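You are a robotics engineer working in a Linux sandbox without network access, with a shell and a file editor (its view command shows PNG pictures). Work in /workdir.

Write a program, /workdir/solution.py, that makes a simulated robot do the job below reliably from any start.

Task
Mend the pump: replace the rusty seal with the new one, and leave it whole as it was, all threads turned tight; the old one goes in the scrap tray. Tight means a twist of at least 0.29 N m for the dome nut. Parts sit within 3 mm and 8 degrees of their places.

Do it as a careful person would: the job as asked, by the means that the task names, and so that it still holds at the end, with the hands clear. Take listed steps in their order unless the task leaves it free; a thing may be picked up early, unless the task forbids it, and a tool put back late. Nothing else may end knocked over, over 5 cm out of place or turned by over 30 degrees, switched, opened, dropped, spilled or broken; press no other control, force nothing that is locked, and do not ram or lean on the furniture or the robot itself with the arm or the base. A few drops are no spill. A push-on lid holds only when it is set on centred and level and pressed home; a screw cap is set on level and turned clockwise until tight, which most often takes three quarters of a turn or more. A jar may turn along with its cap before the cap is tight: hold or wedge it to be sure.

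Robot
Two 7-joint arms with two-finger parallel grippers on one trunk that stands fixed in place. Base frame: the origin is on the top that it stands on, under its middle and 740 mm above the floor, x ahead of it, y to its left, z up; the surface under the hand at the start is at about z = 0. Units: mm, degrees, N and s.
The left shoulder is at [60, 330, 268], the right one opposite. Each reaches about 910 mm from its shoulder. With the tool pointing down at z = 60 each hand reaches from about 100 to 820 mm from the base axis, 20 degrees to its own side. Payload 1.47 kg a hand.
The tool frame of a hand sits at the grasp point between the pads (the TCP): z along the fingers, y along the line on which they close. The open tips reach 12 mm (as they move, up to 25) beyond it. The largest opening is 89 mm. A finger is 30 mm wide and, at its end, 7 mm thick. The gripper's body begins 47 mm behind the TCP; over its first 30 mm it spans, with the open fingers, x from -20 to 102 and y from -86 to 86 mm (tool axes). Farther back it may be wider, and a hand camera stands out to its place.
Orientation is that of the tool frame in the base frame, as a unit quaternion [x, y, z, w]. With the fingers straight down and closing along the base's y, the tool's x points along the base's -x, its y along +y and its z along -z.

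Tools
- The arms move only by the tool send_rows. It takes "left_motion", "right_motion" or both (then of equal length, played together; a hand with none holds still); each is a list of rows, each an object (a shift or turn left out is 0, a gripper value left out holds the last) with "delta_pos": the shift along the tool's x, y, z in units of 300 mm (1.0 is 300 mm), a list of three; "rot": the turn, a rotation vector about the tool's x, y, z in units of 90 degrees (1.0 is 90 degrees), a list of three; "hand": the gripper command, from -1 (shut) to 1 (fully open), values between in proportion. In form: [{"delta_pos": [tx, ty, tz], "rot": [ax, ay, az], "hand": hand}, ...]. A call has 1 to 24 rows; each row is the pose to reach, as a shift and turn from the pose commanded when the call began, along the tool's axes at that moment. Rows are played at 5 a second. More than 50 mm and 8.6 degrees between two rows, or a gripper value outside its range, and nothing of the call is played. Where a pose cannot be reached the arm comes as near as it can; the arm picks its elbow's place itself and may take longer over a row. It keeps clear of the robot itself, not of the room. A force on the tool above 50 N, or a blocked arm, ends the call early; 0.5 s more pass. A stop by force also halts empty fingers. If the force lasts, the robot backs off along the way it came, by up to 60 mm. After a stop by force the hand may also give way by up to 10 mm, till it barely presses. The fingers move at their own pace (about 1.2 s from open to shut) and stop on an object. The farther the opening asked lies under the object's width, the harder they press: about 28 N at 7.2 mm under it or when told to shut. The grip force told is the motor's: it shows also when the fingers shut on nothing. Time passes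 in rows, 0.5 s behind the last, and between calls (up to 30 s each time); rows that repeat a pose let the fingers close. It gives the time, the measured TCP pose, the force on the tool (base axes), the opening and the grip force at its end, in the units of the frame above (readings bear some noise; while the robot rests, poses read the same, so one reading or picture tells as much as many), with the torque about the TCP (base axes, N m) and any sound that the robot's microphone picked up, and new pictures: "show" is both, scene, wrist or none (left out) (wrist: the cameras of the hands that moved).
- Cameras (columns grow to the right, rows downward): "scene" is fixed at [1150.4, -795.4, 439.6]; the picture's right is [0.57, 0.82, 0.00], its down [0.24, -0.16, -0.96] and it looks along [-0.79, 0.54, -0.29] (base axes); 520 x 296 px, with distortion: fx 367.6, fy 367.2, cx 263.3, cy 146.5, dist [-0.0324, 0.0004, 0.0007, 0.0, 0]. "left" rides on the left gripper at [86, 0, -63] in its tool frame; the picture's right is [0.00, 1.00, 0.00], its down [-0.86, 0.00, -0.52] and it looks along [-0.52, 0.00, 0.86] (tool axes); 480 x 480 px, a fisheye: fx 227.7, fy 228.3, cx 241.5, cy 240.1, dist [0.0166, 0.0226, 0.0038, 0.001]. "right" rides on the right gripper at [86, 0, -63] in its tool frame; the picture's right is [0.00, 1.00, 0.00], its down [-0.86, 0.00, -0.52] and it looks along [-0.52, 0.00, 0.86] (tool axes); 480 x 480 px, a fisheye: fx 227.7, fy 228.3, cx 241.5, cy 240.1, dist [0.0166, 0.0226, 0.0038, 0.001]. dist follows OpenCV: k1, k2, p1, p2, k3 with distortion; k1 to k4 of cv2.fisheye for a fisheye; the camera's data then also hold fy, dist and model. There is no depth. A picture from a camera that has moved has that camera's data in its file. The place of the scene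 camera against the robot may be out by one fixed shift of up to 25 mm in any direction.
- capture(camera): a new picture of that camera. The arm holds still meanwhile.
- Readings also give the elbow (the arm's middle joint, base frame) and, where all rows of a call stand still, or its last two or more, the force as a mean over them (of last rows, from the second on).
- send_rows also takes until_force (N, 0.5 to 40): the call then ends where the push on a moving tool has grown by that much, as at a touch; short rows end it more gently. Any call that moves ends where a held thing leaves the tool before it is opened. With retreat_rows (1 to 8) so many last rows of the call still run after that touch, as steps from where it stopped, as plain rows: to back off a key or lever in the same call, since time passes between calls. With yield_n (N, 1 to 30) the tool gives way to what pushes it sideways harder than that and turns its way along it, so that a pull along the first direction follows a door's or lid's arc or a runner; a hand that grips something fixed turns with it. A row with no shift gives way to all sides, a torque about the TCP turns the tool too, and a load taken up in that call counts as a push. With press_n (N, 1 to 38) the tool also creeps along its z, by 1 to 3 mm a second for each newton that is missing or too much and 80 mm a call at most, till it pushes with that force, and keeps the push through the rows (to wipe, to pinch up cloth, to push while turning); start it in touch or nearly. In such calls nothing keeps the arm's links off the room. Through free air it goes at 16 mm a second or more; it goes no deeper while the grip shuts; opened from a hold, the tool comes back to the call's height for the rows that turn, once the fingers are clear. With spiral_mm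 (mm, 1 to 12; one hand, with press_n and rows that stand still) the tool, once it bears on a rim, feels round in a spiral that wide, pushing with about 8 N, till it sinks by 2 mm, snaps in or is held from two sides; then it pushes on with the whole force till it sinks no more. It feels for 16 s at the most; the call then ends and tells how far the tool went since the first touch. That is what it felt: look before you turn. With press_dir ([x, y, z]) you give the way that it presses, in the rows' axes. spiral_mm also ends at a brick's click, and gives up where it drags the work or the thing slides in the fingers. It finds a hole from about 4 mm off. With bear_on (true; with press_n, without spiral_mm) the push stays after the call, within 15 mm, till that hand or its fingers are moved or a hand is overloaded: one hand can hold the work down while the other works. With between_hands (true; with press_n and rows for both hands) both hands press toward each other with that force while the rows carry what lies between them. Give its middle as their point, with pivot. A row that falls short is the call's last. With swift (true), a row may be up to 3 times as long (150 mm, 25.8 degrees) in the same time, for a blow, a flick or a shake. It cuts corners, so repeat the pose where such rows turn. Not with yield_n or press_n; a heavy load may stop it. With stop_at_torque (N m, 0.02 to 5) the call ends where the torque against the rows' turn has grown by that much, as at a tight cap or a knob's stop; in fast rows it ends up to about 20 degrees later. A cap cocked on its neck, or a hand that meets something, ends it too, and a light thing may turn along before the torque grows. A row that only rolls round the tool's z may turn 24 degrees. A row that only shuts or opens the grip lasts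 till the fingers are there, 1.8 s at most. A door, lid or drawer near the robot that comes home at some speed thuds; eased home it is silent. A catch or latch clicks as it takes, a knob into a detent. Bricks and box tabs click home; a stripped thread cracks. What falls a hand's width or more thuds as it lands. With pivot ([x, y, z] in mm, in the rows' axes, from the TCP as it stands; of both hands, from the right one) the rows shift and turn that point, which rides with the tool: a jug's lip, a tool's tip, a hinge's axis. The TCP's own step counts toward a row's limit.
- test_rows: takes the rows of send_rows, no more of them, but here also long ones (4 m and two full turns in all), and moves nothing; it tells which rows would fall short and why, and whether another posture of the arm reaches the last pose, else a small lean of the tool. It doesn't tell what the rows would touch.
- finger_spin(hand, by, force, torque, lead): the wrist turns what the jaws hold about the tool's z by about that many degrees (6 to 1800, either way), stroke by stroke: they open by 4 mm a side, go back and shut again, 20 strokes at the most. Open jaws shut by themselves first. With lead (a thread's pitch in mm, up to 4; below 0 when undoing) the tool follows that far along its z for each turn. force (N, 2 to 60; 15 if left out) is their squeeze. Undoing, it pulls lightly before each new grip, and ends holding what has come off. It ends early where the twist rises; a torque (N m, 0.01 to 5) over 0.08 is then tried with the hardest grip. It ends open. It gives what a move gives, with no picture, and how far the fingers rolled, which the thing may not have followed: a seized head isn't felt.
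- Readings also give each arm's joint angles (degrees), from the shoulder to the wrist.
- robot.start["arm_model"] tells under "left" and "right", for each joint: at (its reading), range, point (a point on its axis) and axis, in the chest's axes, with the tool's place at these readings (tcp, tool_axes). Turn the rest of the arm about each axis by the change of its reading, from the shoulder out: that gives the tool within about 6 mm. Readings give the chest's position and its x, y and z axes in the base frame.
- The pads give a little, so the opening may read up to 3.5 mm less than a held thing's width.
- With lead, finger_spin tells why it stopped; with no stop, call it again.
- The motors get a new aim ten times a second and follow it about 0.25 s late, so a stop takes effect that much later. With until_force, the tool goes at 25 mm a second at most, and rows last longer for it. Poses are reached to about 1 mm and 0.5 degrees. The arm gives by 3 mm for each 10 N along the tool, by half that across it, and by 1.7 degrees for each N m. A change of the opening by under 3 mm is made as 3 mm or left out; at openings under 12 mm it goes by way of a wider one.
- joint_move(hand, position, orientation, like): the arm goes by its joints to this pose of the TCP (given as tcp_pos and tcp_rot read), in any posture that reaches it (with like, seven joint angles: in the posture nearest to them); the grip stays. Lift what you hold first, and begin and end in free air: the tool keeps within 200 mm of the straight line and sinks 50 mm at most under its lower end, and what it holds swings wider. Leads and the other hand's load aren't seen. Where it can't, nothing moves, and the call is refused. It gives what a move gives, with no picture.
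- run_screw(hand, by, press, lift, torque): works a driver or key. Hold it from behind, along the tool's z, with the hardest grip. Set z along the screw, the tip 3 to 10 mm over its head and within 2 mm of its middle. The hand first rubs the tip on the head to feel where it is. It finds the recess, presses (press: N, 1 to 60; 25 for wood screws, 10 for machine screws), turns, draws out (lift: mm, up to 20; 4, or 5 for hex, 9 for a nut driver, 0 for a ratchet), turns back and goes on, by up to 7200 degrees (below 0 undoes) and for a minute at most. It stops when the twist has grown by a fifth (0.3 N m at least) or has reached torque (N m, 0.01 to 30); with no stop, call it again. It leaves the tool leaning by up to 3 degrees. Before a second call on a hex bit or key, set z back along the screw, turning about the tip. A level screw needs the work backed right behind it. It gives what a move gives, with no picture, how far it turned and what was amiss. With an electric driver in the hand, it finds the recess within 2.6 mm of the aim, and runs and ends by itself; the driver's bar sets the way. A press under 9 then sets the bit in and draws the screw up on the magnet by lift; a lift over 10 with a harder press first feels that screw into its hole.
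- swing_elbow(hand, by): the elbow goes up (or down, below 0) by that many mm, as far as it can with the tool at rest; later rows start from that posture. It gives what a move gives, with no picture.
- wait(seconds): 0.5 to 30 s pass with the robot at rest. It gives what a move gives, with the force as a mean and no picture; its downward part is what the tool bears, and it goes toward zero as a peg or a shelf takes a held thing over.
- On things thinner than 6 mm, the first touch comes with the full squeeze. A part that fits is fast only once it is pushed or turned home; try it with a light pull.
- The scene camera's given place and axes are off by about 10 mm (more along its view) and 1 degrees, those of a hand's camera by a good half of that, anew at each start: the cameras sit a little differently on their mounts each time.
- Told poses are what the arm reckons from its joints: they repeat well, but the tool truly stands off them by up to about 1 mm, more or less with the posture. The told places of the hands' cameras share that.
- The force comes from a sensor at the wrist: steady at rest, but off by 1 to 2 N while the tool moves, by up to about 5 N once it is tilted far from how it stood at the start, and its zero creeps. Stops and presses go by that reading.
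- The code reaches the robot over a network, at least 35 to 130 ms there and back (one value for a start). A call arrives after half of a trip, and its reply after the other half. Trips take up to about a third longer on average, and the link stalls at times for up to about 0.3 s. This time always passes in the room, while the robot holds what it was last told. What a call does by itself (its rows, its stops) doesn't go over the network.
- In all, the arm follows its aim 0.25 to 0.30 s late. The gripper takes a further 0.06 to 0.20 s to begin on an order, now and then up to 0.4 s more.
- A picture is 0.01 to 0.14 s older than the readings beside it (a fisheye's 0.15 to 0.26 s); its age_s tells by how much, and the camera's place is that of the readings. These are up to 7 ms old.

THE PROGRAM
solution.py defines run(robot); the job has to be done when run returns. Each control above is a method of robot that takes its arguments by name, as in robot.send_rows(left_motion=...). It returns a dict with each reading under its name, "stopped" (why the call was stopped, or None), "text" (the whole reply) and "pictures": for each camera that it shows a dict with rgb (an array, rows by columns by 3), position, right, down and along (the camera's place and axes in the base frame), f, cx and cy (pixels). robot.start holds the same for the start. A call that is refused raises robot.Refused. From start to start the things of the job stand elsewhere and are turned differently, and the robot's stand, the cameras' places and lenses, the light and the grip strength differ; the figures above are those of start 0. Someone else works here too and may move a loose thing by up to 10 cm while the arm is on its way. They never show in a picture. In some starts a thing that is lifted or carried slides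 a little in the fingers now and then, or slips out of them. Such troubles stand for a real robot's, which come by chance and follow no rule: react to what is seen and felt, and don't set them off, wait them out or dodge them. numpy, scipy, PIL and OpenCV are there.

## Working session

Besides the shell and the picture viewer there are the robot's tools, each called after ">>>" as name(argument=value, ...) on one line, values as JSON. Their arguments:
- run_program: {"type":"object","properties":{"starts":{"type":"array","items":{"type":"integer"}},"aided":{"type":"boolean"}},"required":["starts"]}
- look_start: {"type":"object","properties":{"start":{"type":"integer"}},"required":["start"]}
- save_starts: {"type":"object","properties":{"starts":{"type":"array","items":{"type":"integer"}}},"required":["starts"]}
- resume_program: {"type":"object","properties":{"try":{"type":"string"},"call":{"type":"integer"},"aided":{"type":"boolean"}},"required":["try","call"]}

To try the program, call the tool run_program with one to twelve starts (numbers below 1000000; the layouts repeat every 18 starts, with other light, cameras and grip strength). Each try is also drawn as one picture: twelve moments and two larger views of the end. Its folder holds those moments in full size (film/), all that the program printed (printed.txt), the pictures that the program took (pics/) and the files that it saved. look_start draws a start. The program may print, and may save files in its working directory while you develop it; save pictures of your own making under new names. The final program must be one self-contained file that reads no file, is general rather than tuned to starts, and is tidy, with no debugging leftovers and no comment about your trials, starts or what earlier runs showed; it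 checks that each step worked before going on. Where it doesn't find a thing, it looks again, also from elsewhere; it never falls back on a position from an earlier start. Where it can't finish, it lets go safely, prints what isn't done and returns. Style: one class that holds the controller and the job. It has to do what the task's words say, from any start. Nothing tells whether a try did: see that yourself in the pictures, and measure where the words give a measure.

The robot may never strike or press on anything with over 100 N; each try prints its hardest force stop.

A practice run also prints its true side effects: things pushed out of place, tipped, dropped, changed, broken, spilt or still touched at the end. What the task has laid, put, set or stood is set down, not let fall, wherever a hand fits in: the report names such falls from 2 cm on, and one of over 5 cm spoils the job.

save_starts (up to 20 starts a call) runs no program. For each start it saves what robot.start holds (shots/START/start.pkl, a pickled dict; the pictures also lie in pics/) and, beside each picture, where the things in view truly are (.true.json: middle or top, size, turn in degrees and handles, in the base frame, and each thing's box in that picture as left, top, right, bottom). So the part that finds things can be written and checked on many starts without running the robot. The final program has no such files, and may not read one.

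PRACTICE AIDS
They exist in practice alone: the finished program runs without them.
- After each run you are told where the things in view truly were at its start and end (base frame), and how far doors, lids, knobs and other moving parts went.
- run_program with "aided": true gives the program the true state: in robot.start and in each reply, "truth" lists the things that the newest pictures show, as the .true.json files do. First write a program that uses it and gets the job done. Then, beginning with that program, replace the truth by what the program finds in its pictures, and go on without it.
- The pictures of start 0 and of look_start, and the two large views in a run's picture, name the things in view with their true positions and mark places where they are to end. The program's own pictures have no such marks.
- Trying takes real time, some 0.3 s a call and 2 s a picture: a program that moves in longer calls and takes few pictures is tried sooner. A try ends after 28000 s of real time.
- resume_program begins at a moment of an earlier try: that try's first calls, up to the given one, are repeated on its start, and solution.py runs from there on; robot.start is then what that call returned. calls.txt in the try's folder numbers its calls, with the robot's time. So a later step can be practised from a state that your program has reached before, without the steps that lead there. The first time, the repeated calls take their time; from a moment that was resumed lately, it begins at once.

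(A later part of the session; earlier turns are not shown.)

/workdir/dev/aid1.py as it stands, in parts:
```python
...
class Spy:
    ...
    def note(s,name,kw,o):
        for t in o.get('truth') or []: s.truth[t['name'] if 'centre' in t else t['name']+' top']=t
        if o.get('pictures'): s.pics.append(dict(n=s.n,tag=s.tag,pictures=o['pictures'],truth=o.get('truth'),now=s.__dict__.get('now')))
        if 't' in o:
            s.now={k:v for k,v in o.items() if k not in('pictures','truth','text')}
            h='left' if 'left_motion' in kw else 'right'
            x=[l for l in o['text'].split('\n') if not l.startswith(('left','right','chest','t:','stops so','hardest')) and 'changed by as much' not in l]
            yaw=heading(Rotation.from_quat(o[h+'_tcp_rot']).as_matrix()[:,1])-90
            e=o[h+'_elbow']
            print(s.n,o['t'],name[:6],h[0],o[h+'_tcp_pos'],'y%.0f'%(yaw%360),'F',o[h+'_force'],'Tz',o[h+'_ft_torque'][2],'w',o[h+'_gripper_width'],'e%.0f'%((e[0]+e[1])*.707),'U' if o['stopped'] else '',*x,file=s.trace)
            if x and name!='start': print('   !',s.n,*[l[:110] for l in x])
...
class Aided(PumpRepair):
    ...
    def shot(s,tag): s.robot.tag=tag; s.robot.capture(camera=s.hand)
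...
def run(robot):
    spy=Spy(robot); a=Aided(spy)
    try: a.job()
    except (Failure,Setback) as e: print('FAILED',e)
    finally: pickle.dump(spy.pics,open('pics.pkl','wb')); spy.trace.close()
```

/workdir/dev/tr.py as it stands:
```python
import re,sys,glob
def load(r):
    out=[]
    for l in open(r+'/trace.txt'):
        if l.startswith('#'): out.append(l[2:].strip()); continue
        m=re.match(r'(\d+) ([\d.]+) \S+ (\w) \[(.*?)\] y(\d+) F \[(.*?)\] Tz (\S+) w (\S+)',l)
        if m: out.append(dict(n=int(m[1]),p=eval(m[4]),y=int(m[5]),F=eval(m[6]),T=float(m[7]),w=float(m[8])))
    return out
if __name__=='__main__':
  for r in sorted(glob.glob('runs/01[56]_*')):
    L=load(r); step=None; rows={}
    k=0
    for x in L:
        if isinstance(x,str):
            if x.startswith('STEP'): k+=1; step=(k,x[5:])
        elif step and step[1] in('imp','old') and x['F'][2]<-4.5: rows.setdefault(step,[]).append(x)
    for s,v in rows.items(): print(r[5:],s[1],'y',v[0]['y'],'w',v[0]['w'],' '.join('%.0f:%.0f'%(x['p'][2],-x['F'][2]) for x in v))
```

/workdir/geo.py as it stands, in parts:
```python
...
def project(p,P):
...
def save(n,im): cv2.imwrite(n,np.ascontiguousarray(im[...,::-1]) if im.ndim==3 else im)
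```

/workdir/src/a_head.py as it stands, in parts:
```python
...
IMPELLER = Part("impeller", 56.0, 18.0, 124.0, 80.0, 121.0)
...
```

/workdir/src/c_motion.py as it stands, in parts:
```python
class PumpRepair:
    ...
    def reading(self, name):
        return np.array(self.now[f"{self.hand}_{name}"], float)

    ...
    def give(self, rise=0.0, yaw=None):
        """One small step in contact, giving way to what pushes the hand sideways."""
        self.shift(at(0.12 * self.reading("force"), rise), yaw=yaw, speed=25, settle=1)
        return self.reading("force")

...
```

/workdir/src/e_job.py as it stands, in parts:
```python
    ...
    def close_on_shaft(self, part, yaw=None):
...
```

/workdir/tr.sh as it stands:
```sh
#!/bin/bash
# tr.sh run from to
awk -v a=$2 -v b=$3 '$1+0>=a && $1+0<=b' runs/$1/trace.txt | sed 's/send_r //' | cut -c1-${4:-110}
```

View /workdir/tmp.png

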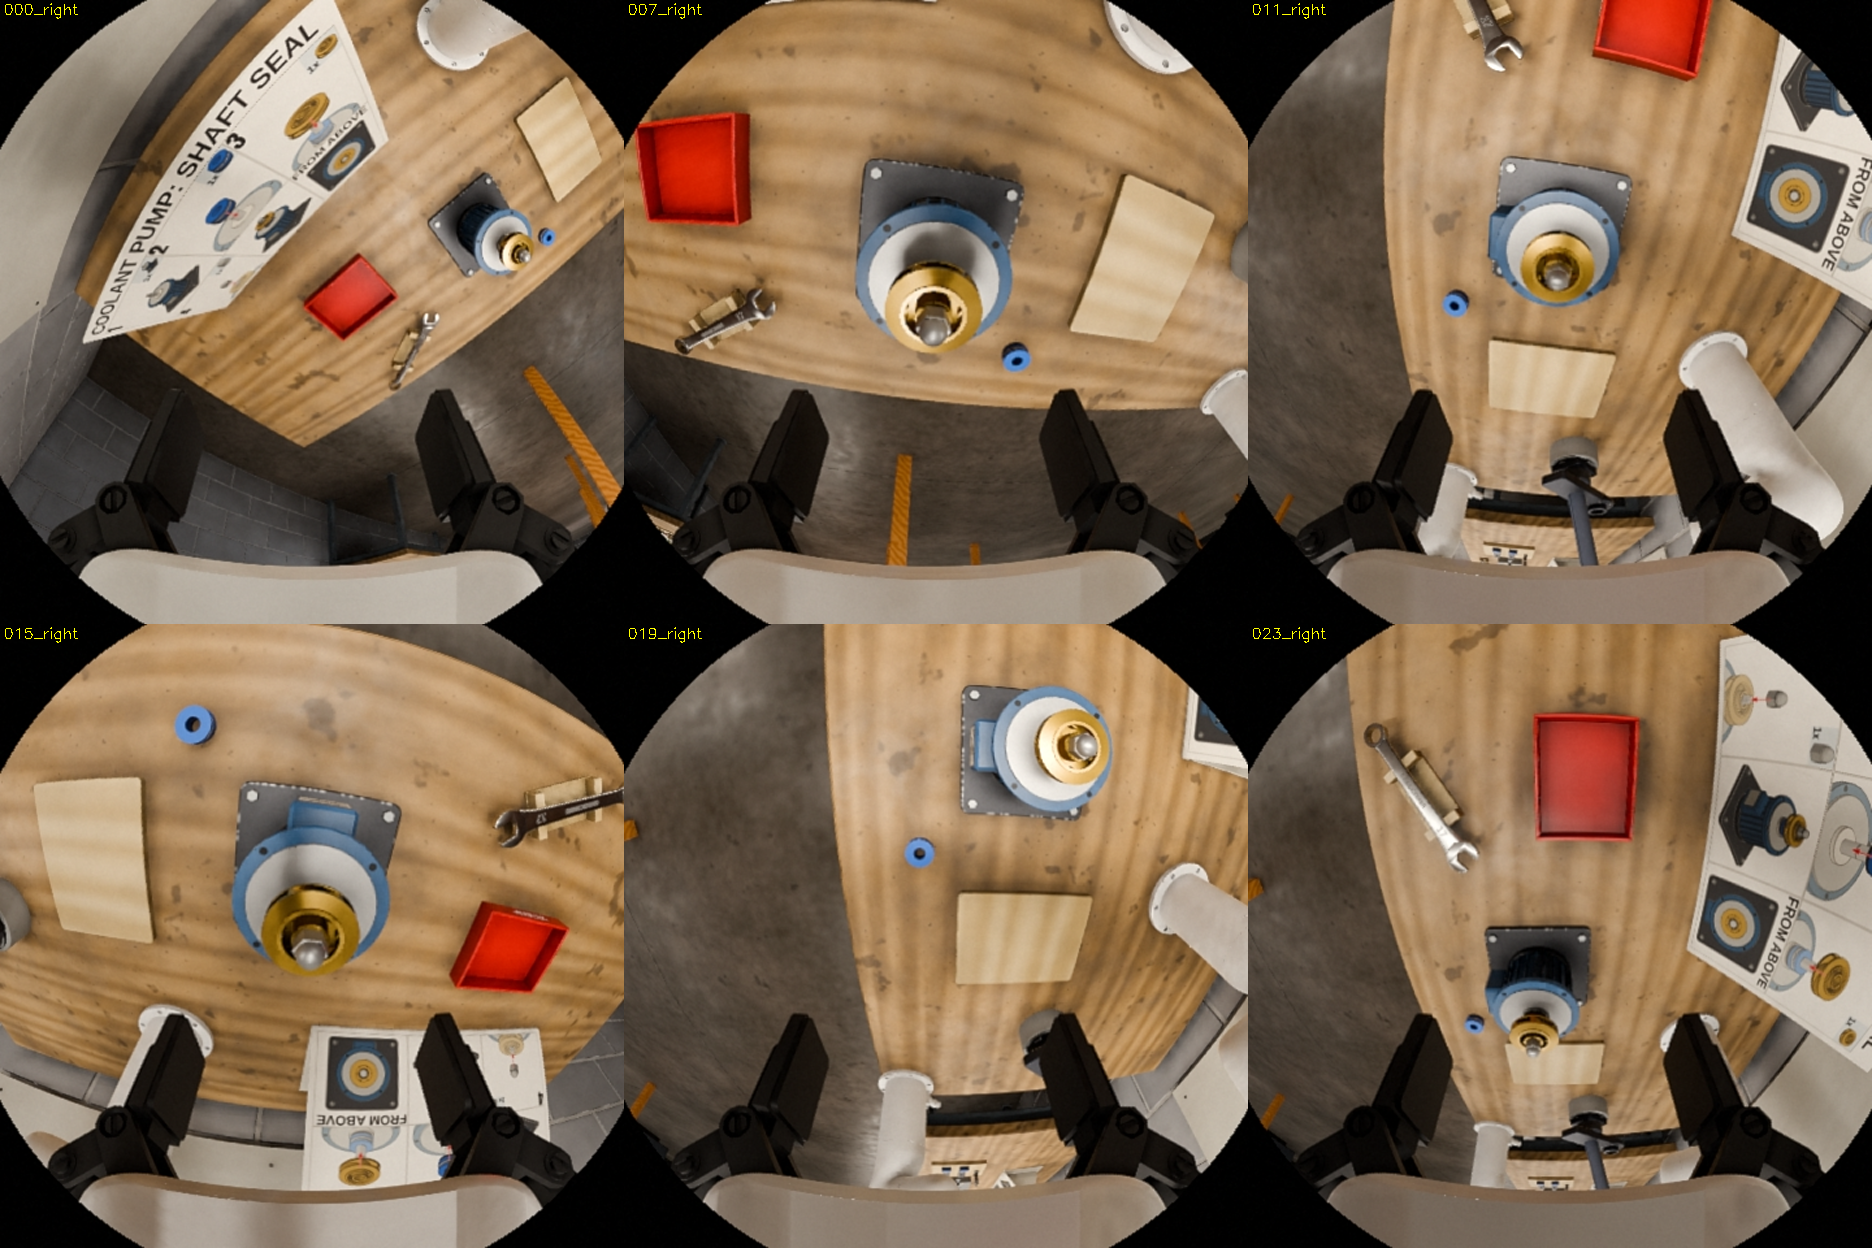

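```bash
cd /workdir && python3 dev/tr.py | cut -c1-260; ./tr.sh 016_start0 60 92; cat dev/base.py | head -80
```

```text
015_start2 imp y 144 w 57.6 143:5 143:12 143:14 143:19 146:20 148:19 152:18
015_start2 old y 144 w 33.7 131:7 132:9 134:10 137:11 140:9 144:8
015_start4 imp y 161 w 56.8 142:7 142:12 142:17 144:18 147:19 147:23 147:29 147:33 148:33 149:33 155:25 165:5
015_start4 old y 161 w 33.1 131:5 131:11 133:11 136:11 138:11 142:8 146:7
016_start0 imp y 144 w 57.7 142:7 142:12 142:18 142:20 144:21 146:24 149:22 154:17 157:18
016_start0 imp y 144 w 56.9 143:7 143:12 143:17 144:21 145:21 147:21 149:22 150:30 156:18 158:19 161:19
016_start0 imp y 144 w 56.9 142:5 142:11 142:15 144:17 145:22 148:21 149:22 149:27 151:22 158:19
016_start1 imp y 144 w 57.6 143:5 143:13 143:16 143:21 144:24 146:22 151:21 155:17
016_start1 old y 144 w 33.5 132:5 132:11 134:13 136:12 139:11 144:9
016_start10 imp y 144 w 57.5 142:8 142:14 143:16 146:16
016_start10 old y 144 w 33.6 131:6 132:12 132:15 136:13 139:13 141:14 147:6
016_start12 imp y 144 w 57.5 142:8 142:12 143:19 145:20 148:19 150:19 154:16
016_start12 old y 144 w 33.7 132:5 134:6 140:6
016_start3 imp y 144 w 57.6 143:6 143:13 143:17 144:20 146:20 150:18 155:15
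016_start3 old y 144 w 33.7 132:6 132:11 135:12 138:11 140:11 144:9
016_start5 imp y 145 w 57.8 142:11 143:14 143:18 146:18 148:17 151:16
016_start5 old y 144 w 33.4 132:5 134:6 137:6 140:6 142:6
016_start6 imp y 144 w 57.8 142:12 143:15 143:19 146:17 150:16 155:10
016_start6 old y 144 w 33.4 132:10 134:9 136:9 139:10 143:7
016_start7 imp y 144 w 57.5 143:7 143:11 143:14 144:18 146:17 150:16 156:10
016_start7 old y 144 w 33.6 131:7 131:11 132:13 134:13 139:10 142:10
60 270.5 r [389.0, -247.1, 198.8] y144 F [0.2, 0.1, 0.0] Tz 0.0 w 17.2 e-288 
61 271.5 r [389.5, -247.1, 199.0] y144 F [0.3, 0.3, 0.0] Tz 0.0 w 17.2 e-287 
62 272.5 r [389.6, -246.8, 190.7] y144 F [0.1, 0.4, 0.1] Tz 0.0 w 17.2 e-283 
63 273.5 r [389.5, -246.8, 192.8] y144 F [0.1, 0.2, -0.2] Tz 0.0 w 17.2 e-286 
64 274.5 r [389.6, -247.1, 191.7] y144 F [0.1, 0.1, -0.2] Tz 0.0 w 17.2 e-283 
65 276.8 r [390.0, -246.8, 167.7] y144 F [0.0, 0.2, 0.7] Tz 0.01 w 17.2 e-271 U
66 278.0 r [389.8, -247.1, 167.8] y144 F [0.1, 0.2, 0.7] Tz 0.0 w 17.2 e-271 U
67 279.4 r [389.3, -247.8, 195.2] y144 F [0.2, 0.1, -0.1] Tz 0.0 w 17.2 e-286 
69 280.3 r [389.3, -247.7, 200.2] y144 F [0.2, 0.5, -0.2] Tz -0.01 w 17.2 e-287 
70 281.6 r [389.9, -247.0, 199.9] y144 F [0.0, 0.3, -0.1] Tz 0.0 w 79.6 e-286 
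71 282.6 r [389.9, -247.0, 199.8] y144 F [0.1, 0.1, -0.1] Tz 0.0 w 79.6 e-286 
72 283.7 r [389.8, -246.9, 192.0] y144 F [0.0, 0.1, -0.1] Tz 0.0 w 79.6 e-283 
73 286.9 r [390.0, -247.4, 142.1] y144 F [0.2, 0.3, -0.1] Tz 0.0 w 79.6 e-256 
74 287.9 r [390.2, -247.3, 142.4] y144 F [0.1, 0.1, 0.1] Tz 0.0 w 79.6 e-256 
75 289.0 r [389.4, -246.7, 142.2] y144 F [0.1, 0.2, 0.2] Tz 0.0 w 79.6 e-256 
76 290.0 r [389.8, -247.9, 143.4] y144 F [0.0, 0.1, 0.1] Tz -0.01 w 79.6 e-259 
77 291.0 r [389.2, -246.6, 142.1] y144 F [0.2, 0.3, 0.1] Tz 0.0 w 79.6 e-256 
78 292.7 r [389.2, -246.7, 142.1] y144 F [0.0, 0.6, 0.3] Tz -0.01 w 57.7 e-256 
79 293.7 r [389.2, -246.7, 142.1] y144 F [3.8, 1.6, -7.3] Tz -0.01 w 57.7 e-257 
80 294.7 r [389.2, -246.7, 142.1] y144 F [4.2, 4.0, -11.5] Tz -0.05 w 57.7 e-258 
81 295.7 r [389.2, -246.7, 142.1] y144 F [6.0, 3.1, -17.5] Tz -0.01 w 57.7 e-257 
82 296.7 r [389.0, -246.7, 142.4] y144 F [6.1, 1.5, -20.5] Tz -0.04 w 57.7 e-257 
83 297.8 r [388.7, -246.6, 144.3] y144 F [4.3, 3.6, -20.7] Tz -0.08 w 57.7 e-257 
84 298.8 r [388.4, -246.3, 145.7] y144 F [5.8, 2.0, -23.8] Tz -0.05 w 57.7 e-257 
85 299.8 r [388.9, -246.2, 149.2] y144 F [-2.7, -1.3, -22.0] Tz -0.03 w 57.7 e-259 
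86 300.8 r [389.3, -246.5, 154.1] y144 F [-3.5, -2.0, -17.4] Tz -0.28 w 57.3 e-264 
87 301.8 r [389.4, -246.6, 156.6] y144 F [-3.2, -1.7, -17.8] Tz -0.38 w 56.9 e-264 
88 303.9 r [391.4, -248.2, 168.7] y144 F [-0.7, -0.3, -0.2] Tz 0.0 w 21.4 e-271 U stopped in row 2 (right hand
90 305.4 r [391.4, -248.2, 168.7] y144 F [0.2, 0.2, 0.0] Tz 0.0 w 46.0 e-271 
91 306.7 r [391.3, -247.9, 200.0] y144 F [0.1, 0.2, 0.0] Tz 0.0 w 46.0 e-284 
92 308.8 r [379.7, -89.8, 299.7] y135 F [0.1, 0.1, 0.0] Tz 0.0 w 88.9 e-221 
import numpy as np, pickle, time
from scipy.spatial.transform import Rotation as Rot
np.set_printoptions(precision=2,suppress=True,linewidth=200)
DOWN=np.diag([-1.,1,-1])
def down(yaw): return Rot.from_euler('z',yaw,degrees=True).as_matrix()@DOWN
class Dev:
    def __init__(s,robot):
        s.r=robot; s.last=robot.start; s.cmd={}; s.log=[]; s.truth={}
        s.take(robot.start,'start')
        for h in('left','right'): s.cmd[h]=s.pose(h)
    def pose(s,h): return np.array(s.last[h+'_tcp_pos'],float),Rot.from_quat(s.last[h+'_tcp_rot']).as_matrix()
    def take(s,o,tag,full=False):
        if 'left_tcp_pos' in o: s.last=o
        s.log.append((tag,o))
        tr=o.get('truth')
        if tr:
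            for t in (tr['things'] if isinstance(tr,dict) and 'things' in tr else tr): s.truth[t['name']]=t
        if full: print('##',tag,' | '.join(l for l in o.get('text').split('\n') if not l.startswith(('left','chest','right_elbow'))))
        elif 'left_tcp_pos' in o:
            x=[l for l in o.get('text').split('\n') if not l.startswith(('left','chest','right','t:'))]
            x=[l[:90] for l in x if 'changed by as much' not in l]
            if x: print('   !',x)
        return o
    def brief(s,h,tag):
        o=s.last
        if tag: print(tag,o[h+'_tcp_pos'],'c',s.cmd[h][0].round(1),'F',o[h+'_force'],'T',o[h+'_ft_torque'],'w',o[h+'_gripper_width'],(o['stopped'] or '')[20:70])
    def move(s,h,p=None,R=None,grip=None,step=45,turn=8,tag='',hold=0,full=False,**kw):
        p0,R0=s.cmd[h]
        p=p0 if p is None else np.array(p,float); R=R0 if R is None else R
        rv=Rot.from_matrix(R0.T@R).as_rotvec(degrees=True)
        n=max(1,int(np.ceil(max(np.linalg.norm(p-p0)/step,np.linalg.norm(rv)/turn))))
        path=[(p0+(p-p0)*k/n,R0@Rot.from_rotvec(rv*k/n,degrees=True).as_matrix()) for k in range(1,n+1)]
        path+=[path[-1]]*hold
        return s.play(h,path,grip,tag,full,**kw)
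    def play(s,h,path,grip=None,tag='',full=False,**kw):
        for i in range(0,len(path),20):
            p0,R0=s.cmd[h]; rows=[]
            for q,Q in path[i:i+20]:
                row={'delta_pos':(R0.T@(q-p0)/300).tolist(),'rot':(Rot.from_matrix(R0.T@Q).as_rotvec(degrees=True)/90).tolist()}
                if grip is not None: row['hand']=float(np.clip(grip/44.5-1,-1,1))
                rows.append(row)
            o=s.take(s.r.send_rows(**{h+'_motion':rows},**kw),tag,full)
            s.cmd[h]=(q,Q)
            if o['stopped'] or 'press_n' in kw or 'yield_n' in kw: s.cmd[h]=s.pose(h)
            if o['stopped']: break
        s.brief(h,tag)
        return o
    def goto(s,h,p,R=None,tag='',**kw):
        s.move(h,p,R,hold=1,**kw)
        for k in range(3):
            q,Q=s.pose(h)
            if np.linalg.norm(q-p)<.4 : break
            s.cmd[h]=(q,Q); s.move(h,p,R,hold=1)
        s.brief(h,tag)
    def shot(s,c,tag=''):
        return s.take(s.r.capture(camera=c),'shot '+tag)
    def spin(s,h,**kw):
        o=s.take(s.r.finger_spin(hand=h,**kw),'spin %s'%kw,True); s.cmd[h]=s.pose(h); return o
    def where(s,*names):
        for n,t in s.truth.items():
            if any(k in n for k in names): print('      T',n,t.get('centre'),t['yaw'],t.get('tilt'))
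    def dump(s): pickle.dump(s.log,open('log.pkl','wb'))
def run(robot):
    d=Dev(robot)
    try: exp(d)
    finally: d.dump()
```

```bash
cd /workdir && cat > dev/zoom.py <<'E'
import pickle,sys,numpy as np,cv2
sys.path.insert(0,'/workdir')
from geo import *
def crops(run,tags,name,size=50,sc=5):
    out=[]
    for p in pickle.load(open(f'/workdir/runs/{run}/pics.pkl','rb')):
        if not any(p['tag'].startswith(t) for t in tags): continue
        T={t['name']:t for t in p['truth'] or [] if 'centre' in t}
        if name not in T: continue
        for c,q in p['pictures'].items():
            u,v=project(q,T[name]['centre'])[0]
            im=cv2.getRectSubPix(q['rgb'],(2*size,2*size),(float(u),float(v)))
            im=cv2.resize(im,None,fx=sc,fy=sc,interpolation=cv2.INTER_CUBIC); cv2.putText(im,f"{run[4:]} {p['n']} {p['tag']}",(3,14),0,.5,(255,255,0),1); out.append(im)
    return out
def sheet(ims,cols,name='/workdir/tmp.png'):
    H=max(i.shape[0] for i in ims);W=max(i.shape[1] for i in ims)
    n=-(-len(ims)//cols); M=np.zeros((n*H,cols*W,3),np.uint8)
    for k,i in enumerate(ims): M[k//cols*H:k//cols*H+i.shape[0],k%cols*W:k%cols*W+i.shape[1]]=i if i.ndim==3 else i[...,None]
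    save(name,M)
E
python3 -c "
from dev.zoom import *
sheet(crops('016_start6',['close imp','key','pump'],'impeller',60,3.5)[:8]+crops('016_start0',['pump','setb'],'impeller',60,3.5),4)"
```

```text
(no output)
```

View /workdir/tmp.png

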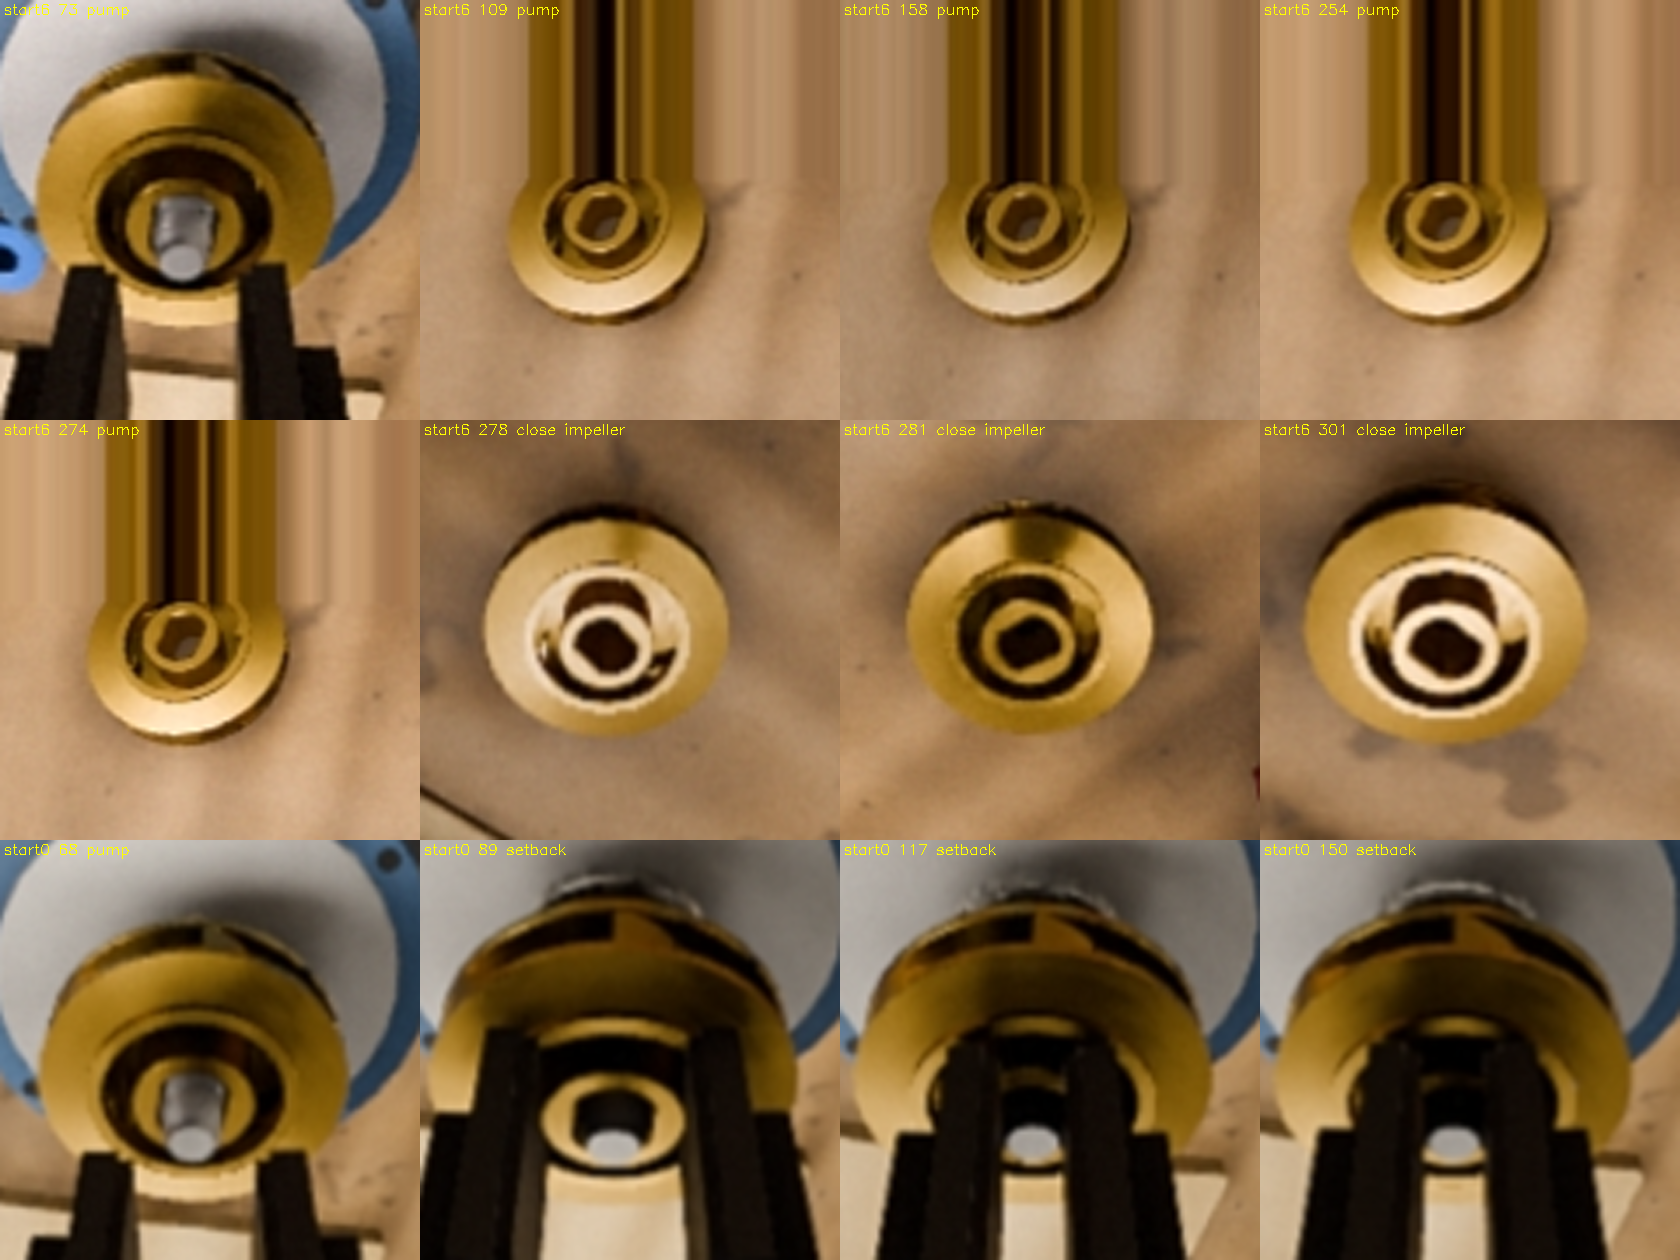

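```bash
cd /workdir && cat > dev/x1.py <<'E'
def run(robot):
    spy=Spy(robot); a=Aided(spy); a.axis=np.array([389.3,-247.0]); a.pump_yaw=135
    try:
        a.close_on_shaft(IMPELLER,135.)
        print('w',a.width,a.reading('gripper_force'),a.pos)
        for k in range(26):
            a.give(1.5)
            a.shot('x'); t=a.T('impeller')
            print(k,a.pos,a.reading('force'),a.twist,a.width,t['centre'],t['tilt'],t['yaw'])
            if t['centre'][2]>153: break
    except (Failure,Setback) as e: print('FAILED',e)
E
cat src/a_head.py src/c_motion.py src/e_job.py dev/aid1.py dev/x1.py > solution.py; grep -n "^6[6-9]\|^ *6[6-9]" runs/016_start0/calls.txt | cut -c1-150
```

```text
66:66 278.0 s send_rows
67:67 279.4 s send_rows
68:68 279.4 s capture
69:69 280.3 s send_rows
```

>>> resume_program(try="016_start0", call=68, aided=true)

```text
start 0: the program ran to its end; ended at 306 s after 35 calls; force stops 0; side effects: pump impeller is still touched; picture: runs/017_start0/film.png
truly, at the start (base frame, mm): new seal middle [390.0, -75.0, 9.0], turned -23.0 degrees; impeller middle [389.0, -247.0, 133.0], turned 135.0 degrees; dome nut middle [389.0, -247.0, 152.0], turned 135.0 degrees; rusty seal middle [389.0, -247.0, 115.0], turned 135.0 degrees; scrap tray top [537.0, -481.0, 4.0], turned 135.0 degrees; leaflet middle [340.0, -646.0, 133.0], turned 136.0 degrees; spares board middle [198.0, -85.0, 6.0], turned 135.0 degrees; coolant pump middle [389.0, -247.0, 76.0], turned 135.0 degrees
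truly, at the end (base frame, mm): new seal middle [390.0, -75.0, 9.0], turned -23.0 degrees; impeller middle [391.0, -249.0, 154.0], turned 135.0 degrees; dome nut middle [563.0, -185.0, 10.0], turned -34.0 degrees; rusty seal middle [389.0, -247.0, 115.0], turned 135.0 degrees; scrap tray top [537.0, -481.0, 4.0], turned 135.0 degrees; coolant pump middle [389.0, -247.0, 76.0], turned 135.0 degrees; spares board middle [198.0, -85.0, 6.0], turned 135.0 degrees; pump spanner middle [665.0, -340.0, 25.0], turned 166.0 degrees; scrap tray middle [537.0, -481.0, 14.0], turned 135.0 degrees; spanner rest middle [665.0, -340.0, 11.0], turned 166.0 degrees; leaflet middle [340.0, -646.0, 133.0], turned 136.0 degrees
w 56.2 28.0 [ 389.8 -247.   142.3]
0 [ 389.7 -247.   142.3] [ 2.6  0.9 -4.8] -0.01 56.2 [389.0, -247.0, 133.0] 0 135.0
1 [ 389.7 -247.   142.3] [ 3.7  1.4 -7.7] -0.01 56.2 [389.0, -247.0, 133.0] 0 135.0
2 [ 389.7 -247.   142.3] [  5.    1.7 -10.2] -0.01 56.2 [389.0, -247.0, 133.0] 0 135.0
3 [ 389.7 -247.   142.3] [  3.5   1.7 -13.2] -0.01 56.2 [389.0, -247.0, 133.0] 0 135.0
4 [ 389.7 -247.   142.3] [  4.9   2.1 -15.8] -0.01 56.2 [389.0, -247.0, 133.0] 0 135.0
5 [ 389.7 -247.1  142.8] [  5.5   0.6 -19.3] 0.0 56.2 [389.0, -247.0, 133.0] 0 135.0
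6 [ 389.6 -247.1  142.9] [  4.2   2.5 -20.6] -0.01 56.2 [389.0, -247.0, 133.0] 0 135.0
7 [ 389.5 -247.1  143.3] [  4.7   1.1 -23.5] -0.01 56.2 [389.0, -247.0, 134.0] 1 135.0
8 [ 389.8 -246.7  146.4] [ -2.7  -1.1 -21.3] 0.0 56.2 [389.0, -247.0, 137.0] 1 135.0
9 [ 389.9 -246.9  148.3] [ -1.2  -2.3 -22.4] -0.01 56.2 [389.0, -247.0, 139.0] 1 135.0
10 [ 389.7 -246.5  149.7] [ -0.8  -2.8 -22.7] -0.01 56.2 [389.0, -247.0, 140.0] 1 135.0
11 [ 390.  -246.9  151.4] [ -2.1   1.  -21.7] -0.01 56.2 [389.0, -247.0, 142.0] 0 135.0
12 [ 391.8 -247.8  161.4] [-7.  -5.3 -3.8] 0.0 56.2 [391.0, -248.0, 152.0] 0 135.0
13 [ 391.8 -248.1  163.3] [-5.9 -4.4 -3.9] 0.02 56.2 [391.0, -249.0, 154.0] 0 135.0
```

```bash
cd /workdir && python3 - <<'E'
from dev.tr import *
for r in sorted(glob.glob('runs/01[56]_*')):
    L=load(r); step=None; seg=[]
    for x in L:
        if isinstance(x,str):
            if x.startswith('STEP'): step=x[5:]
            if x.startswith(('pushed','SETBACK')) and step in('seal','impeller') and seg:
                print(r[5:],step,'n',seg[0]['n'],' '.join('%.1f:%.0f%s'%(y['p'][2],y['F'][2],'' if i and abs(y['w']-seg[i-1]['w'])<.25 else '(w%.1f)'%y['w']) for i,y in enumerate(seg)),'|',x[:40]); seg=[]
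            if x.startswith(('top','key')) and step in('seal','impeller'): print('     ',x[:40]); seg=[]
        elif step in('seal','impeller') and x['F'][2]>6 and x['p'][2]>100: seg.append(x)
E
```

```text
015_start2 seal n 234 160.7:7(w33.7) 159.8:8 157.4:10 155.1:10 152.8:10 150.4:10 148.8:13 145.4:9 143.1:9 140.2:9 138.4:10 135.3:9 132.4:9 132.0:15 130.8:17 149.0:12(w17.3) 149.0:16(w17.6) 148.9:22 148.9:25 148.9:31(w18.0) 148.2:32(w26.5) | SETBACK stopped in row 1 (right hand): t
015_start4 seal n 232 160.4:6(w34.0) 156.7:8 153.6:9 151.7:8 148.9:9 147.5:11 143.4:9 141.2:9 139.2:9 136.3:9 134.4:8 131.2:8 149.3:12(w17.2) 149.2:15(w17.7) 149.2:22 149.1:26 149.1:31 148.9:34(w22.1) | SETBACK stopped in row 1 (right hand): t
016_start1 seal n 224 165.4:12(w33.2) 165.3:15 161.0:10 159.3:13 159.0:16 157.7:18 155.2:16 152.2:16 150.0:16 147.7:17 144.9:16 142.8:15 140.3:15 137.6:16 135.0:16 132.5:15 132.2:21 131.3:24 | pushed [ 388.7 -247.1  131.3] [-3.8  0.6
      top 124.3
      key 136.0 [ 388.7 -247.2  159.4] 0.04
016_start1 impeller n 317 158.8:8(w56.0) 157.6:10 155.9:14 155.1:17 153.1:17 150.8:16 148.7:18 145.5:16 | pushed [ 389.2 -247.7  145.5] [-0.7 -0.3
      top 149.6
016_start1 impeller n 351 174.3:11(w17.6) 174.2:14 174.1:21(w18.4) 174.0:25 171.5:21(w18.0) | SETBACK stopped in row 2 (right hand): t
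016_start12 seal n 233 164.9:11(w33.7) 164.5:14 158.8:7 157.7:11(w33.3) 156.2:11 153.8:11 151.7:11 148.4:11 146.1:11 145.9:16 145.7:22 138.6:11 136.9:11 133.7:11 131.1:10 | pushed [ 389.1 -248.1  131.1] [1.3 0.4 9
      top 125.6
016_start12 seal n 277 150.3:11(w17.7) 149.2:12 149.2:19 149.1:24(w18.0) | SETBACK stopped in row 2 (right hand): t
016_start3 seal n 231 166.2:8(w34.1) 166.0:15 164.4:15 161.7:15 160.3:17 158.4:17(w33.7) 156.1:16 150.5:10 149.6:13 146.7:12 144.2:13 141.7:13 139.1:13 137.9:17 135.8:17 133.7:17 131.0:18 | pushed [ 390.8 -248.   131. ] [-1.5 -1.5
      top 141.0
016_start3 seal n 281 165.9:10(w17.2) 165.4:14(w17.6) 163.3:14 160.5:14 158.4:14 155.6:13(w17.2) 152.9:14(w17.6) 151.1:12(w17.2) 149.6:16 149.5:21(w17.6) 149.5:25 149.3:29(w18.0) | SETBACK stopped in row 1 (right hand): t
016_start6 seal n 225 145.9:8(w33.8) 144.2:10 143.6:14 141.8:15 140.6:17 137.8:16 135.5:17 133.6:16 130.9:16(w33.4) | pushed [ 389.9 -247.6  130.9] [-0.1 -0.3
      top 129.2
016_start6 seal n 261 153.7:6(w16.3) 153.7:13(w16.7) 153.6:16(w17.1) 151.7:18 149.6:17(w16.7) 149.4:21(w17.1) 149.3:28 | pushed [ 389.3 -246.5  149.3] [-7.1 -0.9
      top 124.3
      key 140.0 [ 390.  -250.7  161. ] 0.02
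016_start6 impeller n 391 161.0:13(w55.9) 160.8:16 157.9:16 155.7:17 153.6:17 150.8:17 149.2:18(w55.5) 147.4:20 145.9:21 | pushed [ 390.  -250.5  145.9] [-2.3 -2.3
      top 153.9
016_start6 impeller n 427 178.0:10(w17.1) 176.7:13 175.5:14 173.1:14 171.0:14 168.9:16 167.3:18 167.2:22(w17.5) 167.1:27 167.1:28 | pushed [ 390.  -247.6  167.1] [-4.2 -3. 
      top 142.1
```

```bash
cd /workdir && for r in runs/016_* runs/015_*; do echo $r $(ls $r/pics.pkl 2>/dev/null | wc -l) $(ls $r/pics/*.png | wc -l); done; ls runs; python3 -c "
from dev.zoom import *
ims=[]
for r in (6,1,3,7,12,5,10):
    ims+=crops('016_start%d'%r,['close dome','over mid'],'dome nut',30,4)[:4]
    ims+=crops('016_start%d'%r,['over mid'],'rusty seal',30,4)[:2]
sheet(ims,7)"
```

```text
runs/016_start0 1 18
runs/016_start1 1 33
runs/016_start10 1 32
runs/016_start12 1 28
runs/016_start3 1 25
runs/016_start5 1 28
runs/016_start6 1 36
runs/016_start7 1 31
runs/015_start2 1 30
runs/015_start4 1 27
002_start0
003_start0
004_start0
005_start0
006_start0
007_start0
008_start0
009_start0
010_start0
011_start0
012_start1
013_start0
014_start0
015_start2
015_start4
016_start0
016_start1
016_start10
016_start12
016_start3
016_start5
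016_start6
016_start7
017_start0
```

View /workdir/tmp.png

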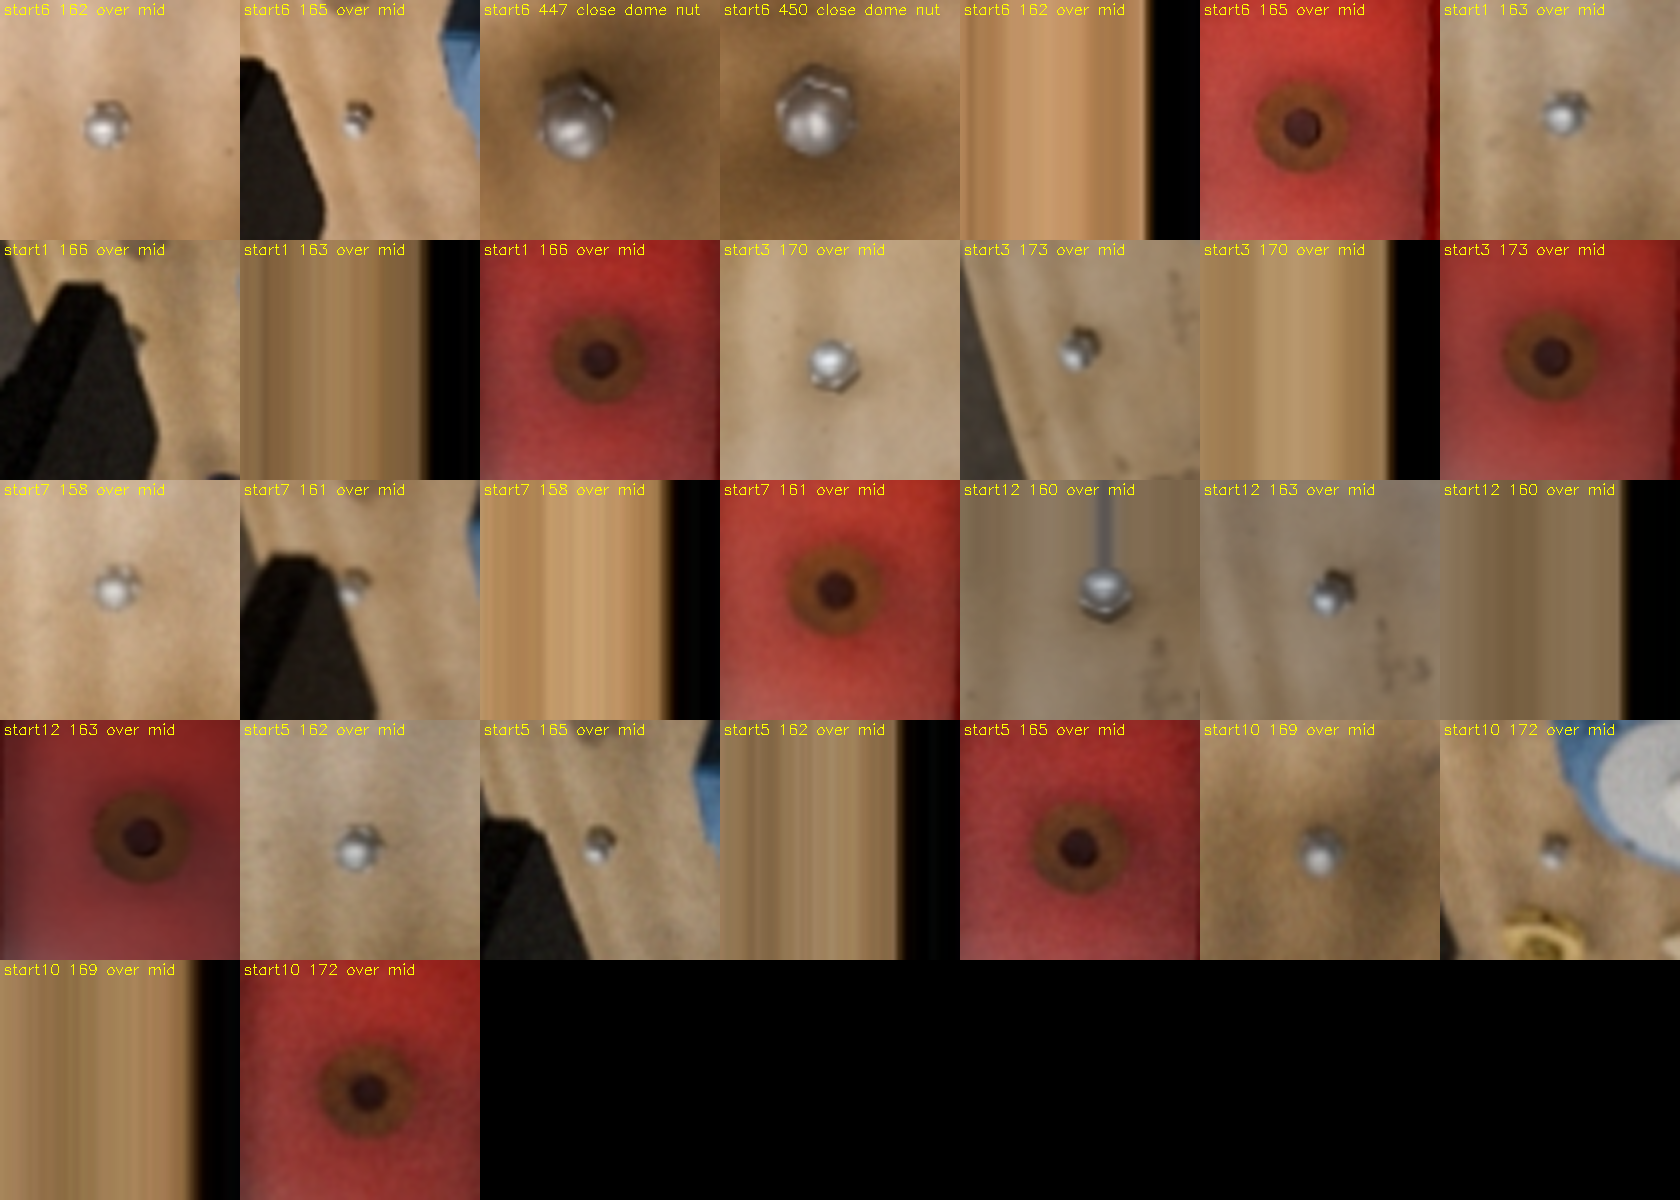

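```bash
cd /workdir && python3 -c "
from dev.zoom import *
ims=crops('015_start2',['close dome','over lost','setback'],'dome nut',50,3)[:6]
ims+=crops('016_start7',['close new','over lost','setback'],'new seal',50,3)[-10:]
ims+=crops('016_start12',['close new'],'new seal',50,3)[:4]
sheet(ims,5)"; grep -n "SETBACK\|STEP\|locate\|spot" runs/015_start2/trace.txt | head -20; ./tr.sh 015_start2 46 62 150;  grep -n "SETBACK\|STEP\|locate\|spot" runs/016_start7/trace.txt | head -30; ls runs/009_start0/pics runs/010_start0/pics | grep png
```

```text
14:# STEP nut
49:# spot dome nut [425. -65.] 61.14032096983664
52:# SETBACK stopped in row 18 (right hand): the held thing left the tool; the commanded pose is now the measured one
64:# STEP top
75:# STEP imp
98:# spot impeller [355. -45.] 80.42420793052335
106:# STEP top
116:# STEP old
155:# STEP top
166:# STEP over
172:# STEP seal
186:# locate new seal [ 186. -186.   21.] 50.0 0
197:# spot new seal [245. -15.] 69.79184367674819
212:# locate new seal [245. -16.   9.] 64.0 0
276:# SETBACK stopped in row 1 (right hand): the held thing left the tool; the commanded pose is now the measured one
287:# STEP seal
292:# locate new seal [ 389. -247.  115.] 63.0 0
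46 123.7 finger r [389.1, -247.1, 173.4] y331 F [-0.4, 0.0, 0.1] Tz 0.0 w 26.5 e-283  fingers rolled: -720.0 strokes: 5
47 124.7 r [389.1, -247.3, 173.3] y331 F [-0.2, 0.2, 0.2] Tz 0.0 w 26.5 e-286 
48 186.2 finger r [389.1, -247.3, 176.6] y331 F [-0.5, 0.2, 0.3] Tz 0.0 w 26.5 e-283  fingers rolled: -720.0 strokes: 5
49 187.2 r [389.0, -247.3, 176.5] y331 F [-0.5, 0.1, 0.4] Tz 0.0 w 26.5 e-287 
50 246.1 finger r [388.8, -247.4, 185.3] y331 F [0.3, 0.0, -0.3] Tz 0.0 w 16.7 e-287 U fingers rolled: -720.0 strokes: 5 stopped: it has come off its 
51 247.4 r [389.1, -246.9, 200.3] y331 F [0.0, 0.1, -0.5] Tz 0.0 w 16.7 e-294 
52 251.3 r [407.5, -151.4, 192.5] y253 F [0.1, -0.1, 0.1] Tz 0.01 w 0.0 e-211 U heard: thud stopped in row 18 (right hand): the held thing left the to
54 252.3 r [407.5, -151.3, 192.3] y253 F [0.0, -0.3, 0.2] Tz 0.01 w 24.8 e-210 
55 257.7 r [380.1, -90.6, 299.6] y135 F [0.0, -0.2, 0.1] Tz -0.02 w 88.7 e-219 
56 258.5 r [380.4, -90.6, 300.4] y135 F [0.2, 0.1, 0.3] Tz 0.0 w 88.7 e-219 
57 259.5 r [380.3, -90.6, 300.4] y135 F [0.2, 0.2, 0.3] Tz -0.01 w 88.7 e-219 
59 262.6 r [500.2, -399.6, 299.0] y135 F [-0.2, -0.1, 0.2] Tz 0.0 w 88.7 e-192 
60 263.6 r [500.5, -399.1, 299.4] y135 F [0.0, 0.1, 0.4] Tz 0.01 w 88.7 e-192 
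62 265.9 r [388.3, -247.8, 199.7] y144 F [-0.2, -0.1, 0.4] Tz -0.01 w 16.7 e-269 
14:# STEP nut
48:# spot dome nut [445. -70.] 61.06238876420963
59:# STEP top
71:# STEP imp
91:# spot impeller [ 705. -485.] 79.88530763802953
100:# STEP top
111:# STEP old
148:# STEP top
160:# STEP over
166:# STEP seal
171:# locate new seal [276. -90.  15.] -29.0 27
181:# spot new seal [375. -10.] 69.4569792968769
196:# locate new seal [373. -11.   9.] 25.0 0
216:# SETBACK stopped in row 16 (right hand): the held thing left the tool; the commanded pose is now the measured one
226:# STEP seal
231:# locate new seal [ 382. -170.   19.] -7.0 0
238:# SETBACK the fingers came down on something at the new seal
249:# STEP seal
254:# locate new seal [ 382. -170.   19.] -7.0 0
260:# SETBACK the fingers came down on something at the new seal
223_left.png
227_left.png
237_right.png
243_right.png
245_right.png
247_right.png
249_right.png
252_right.png
255_right.png
258_right.png
264_right.png
271_right.png
274_right.png
276_right.png
234_left.png
236_left.png
239_left.png
243_right.png
247_right.png
254_right.png
257_right.png
260_right.png
262_right.png
264_right.png
267_right.png
269_right.png
272_right.png
277_right.png
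284_right.pngTraceback (most recent call last):
  File "<string>", line 3, in <module>
    ims=crops('015_start2',['close dome','over lost','setback'],'dome nut',50,3)[:6]
        ~~~~~^^^^^^^^^^^^^^^^^^^^^^^^^^^^^^^^^^^^^^^^^^^^^^^^^^^^^^^^^^^^^^^^^^^
  File "/workdir/dev/zoom.py", line 6, in crops
    for p in pickle.load(open(f'/workdir/runs/{run}/pics.pkl','rb')):
             ~~~~~~~~~~~^^^^^^^^^^^^^^^^^^^^^^^^^^^^^^^^^^^^^^^^^^^^
EOFError: Ran out of input
```

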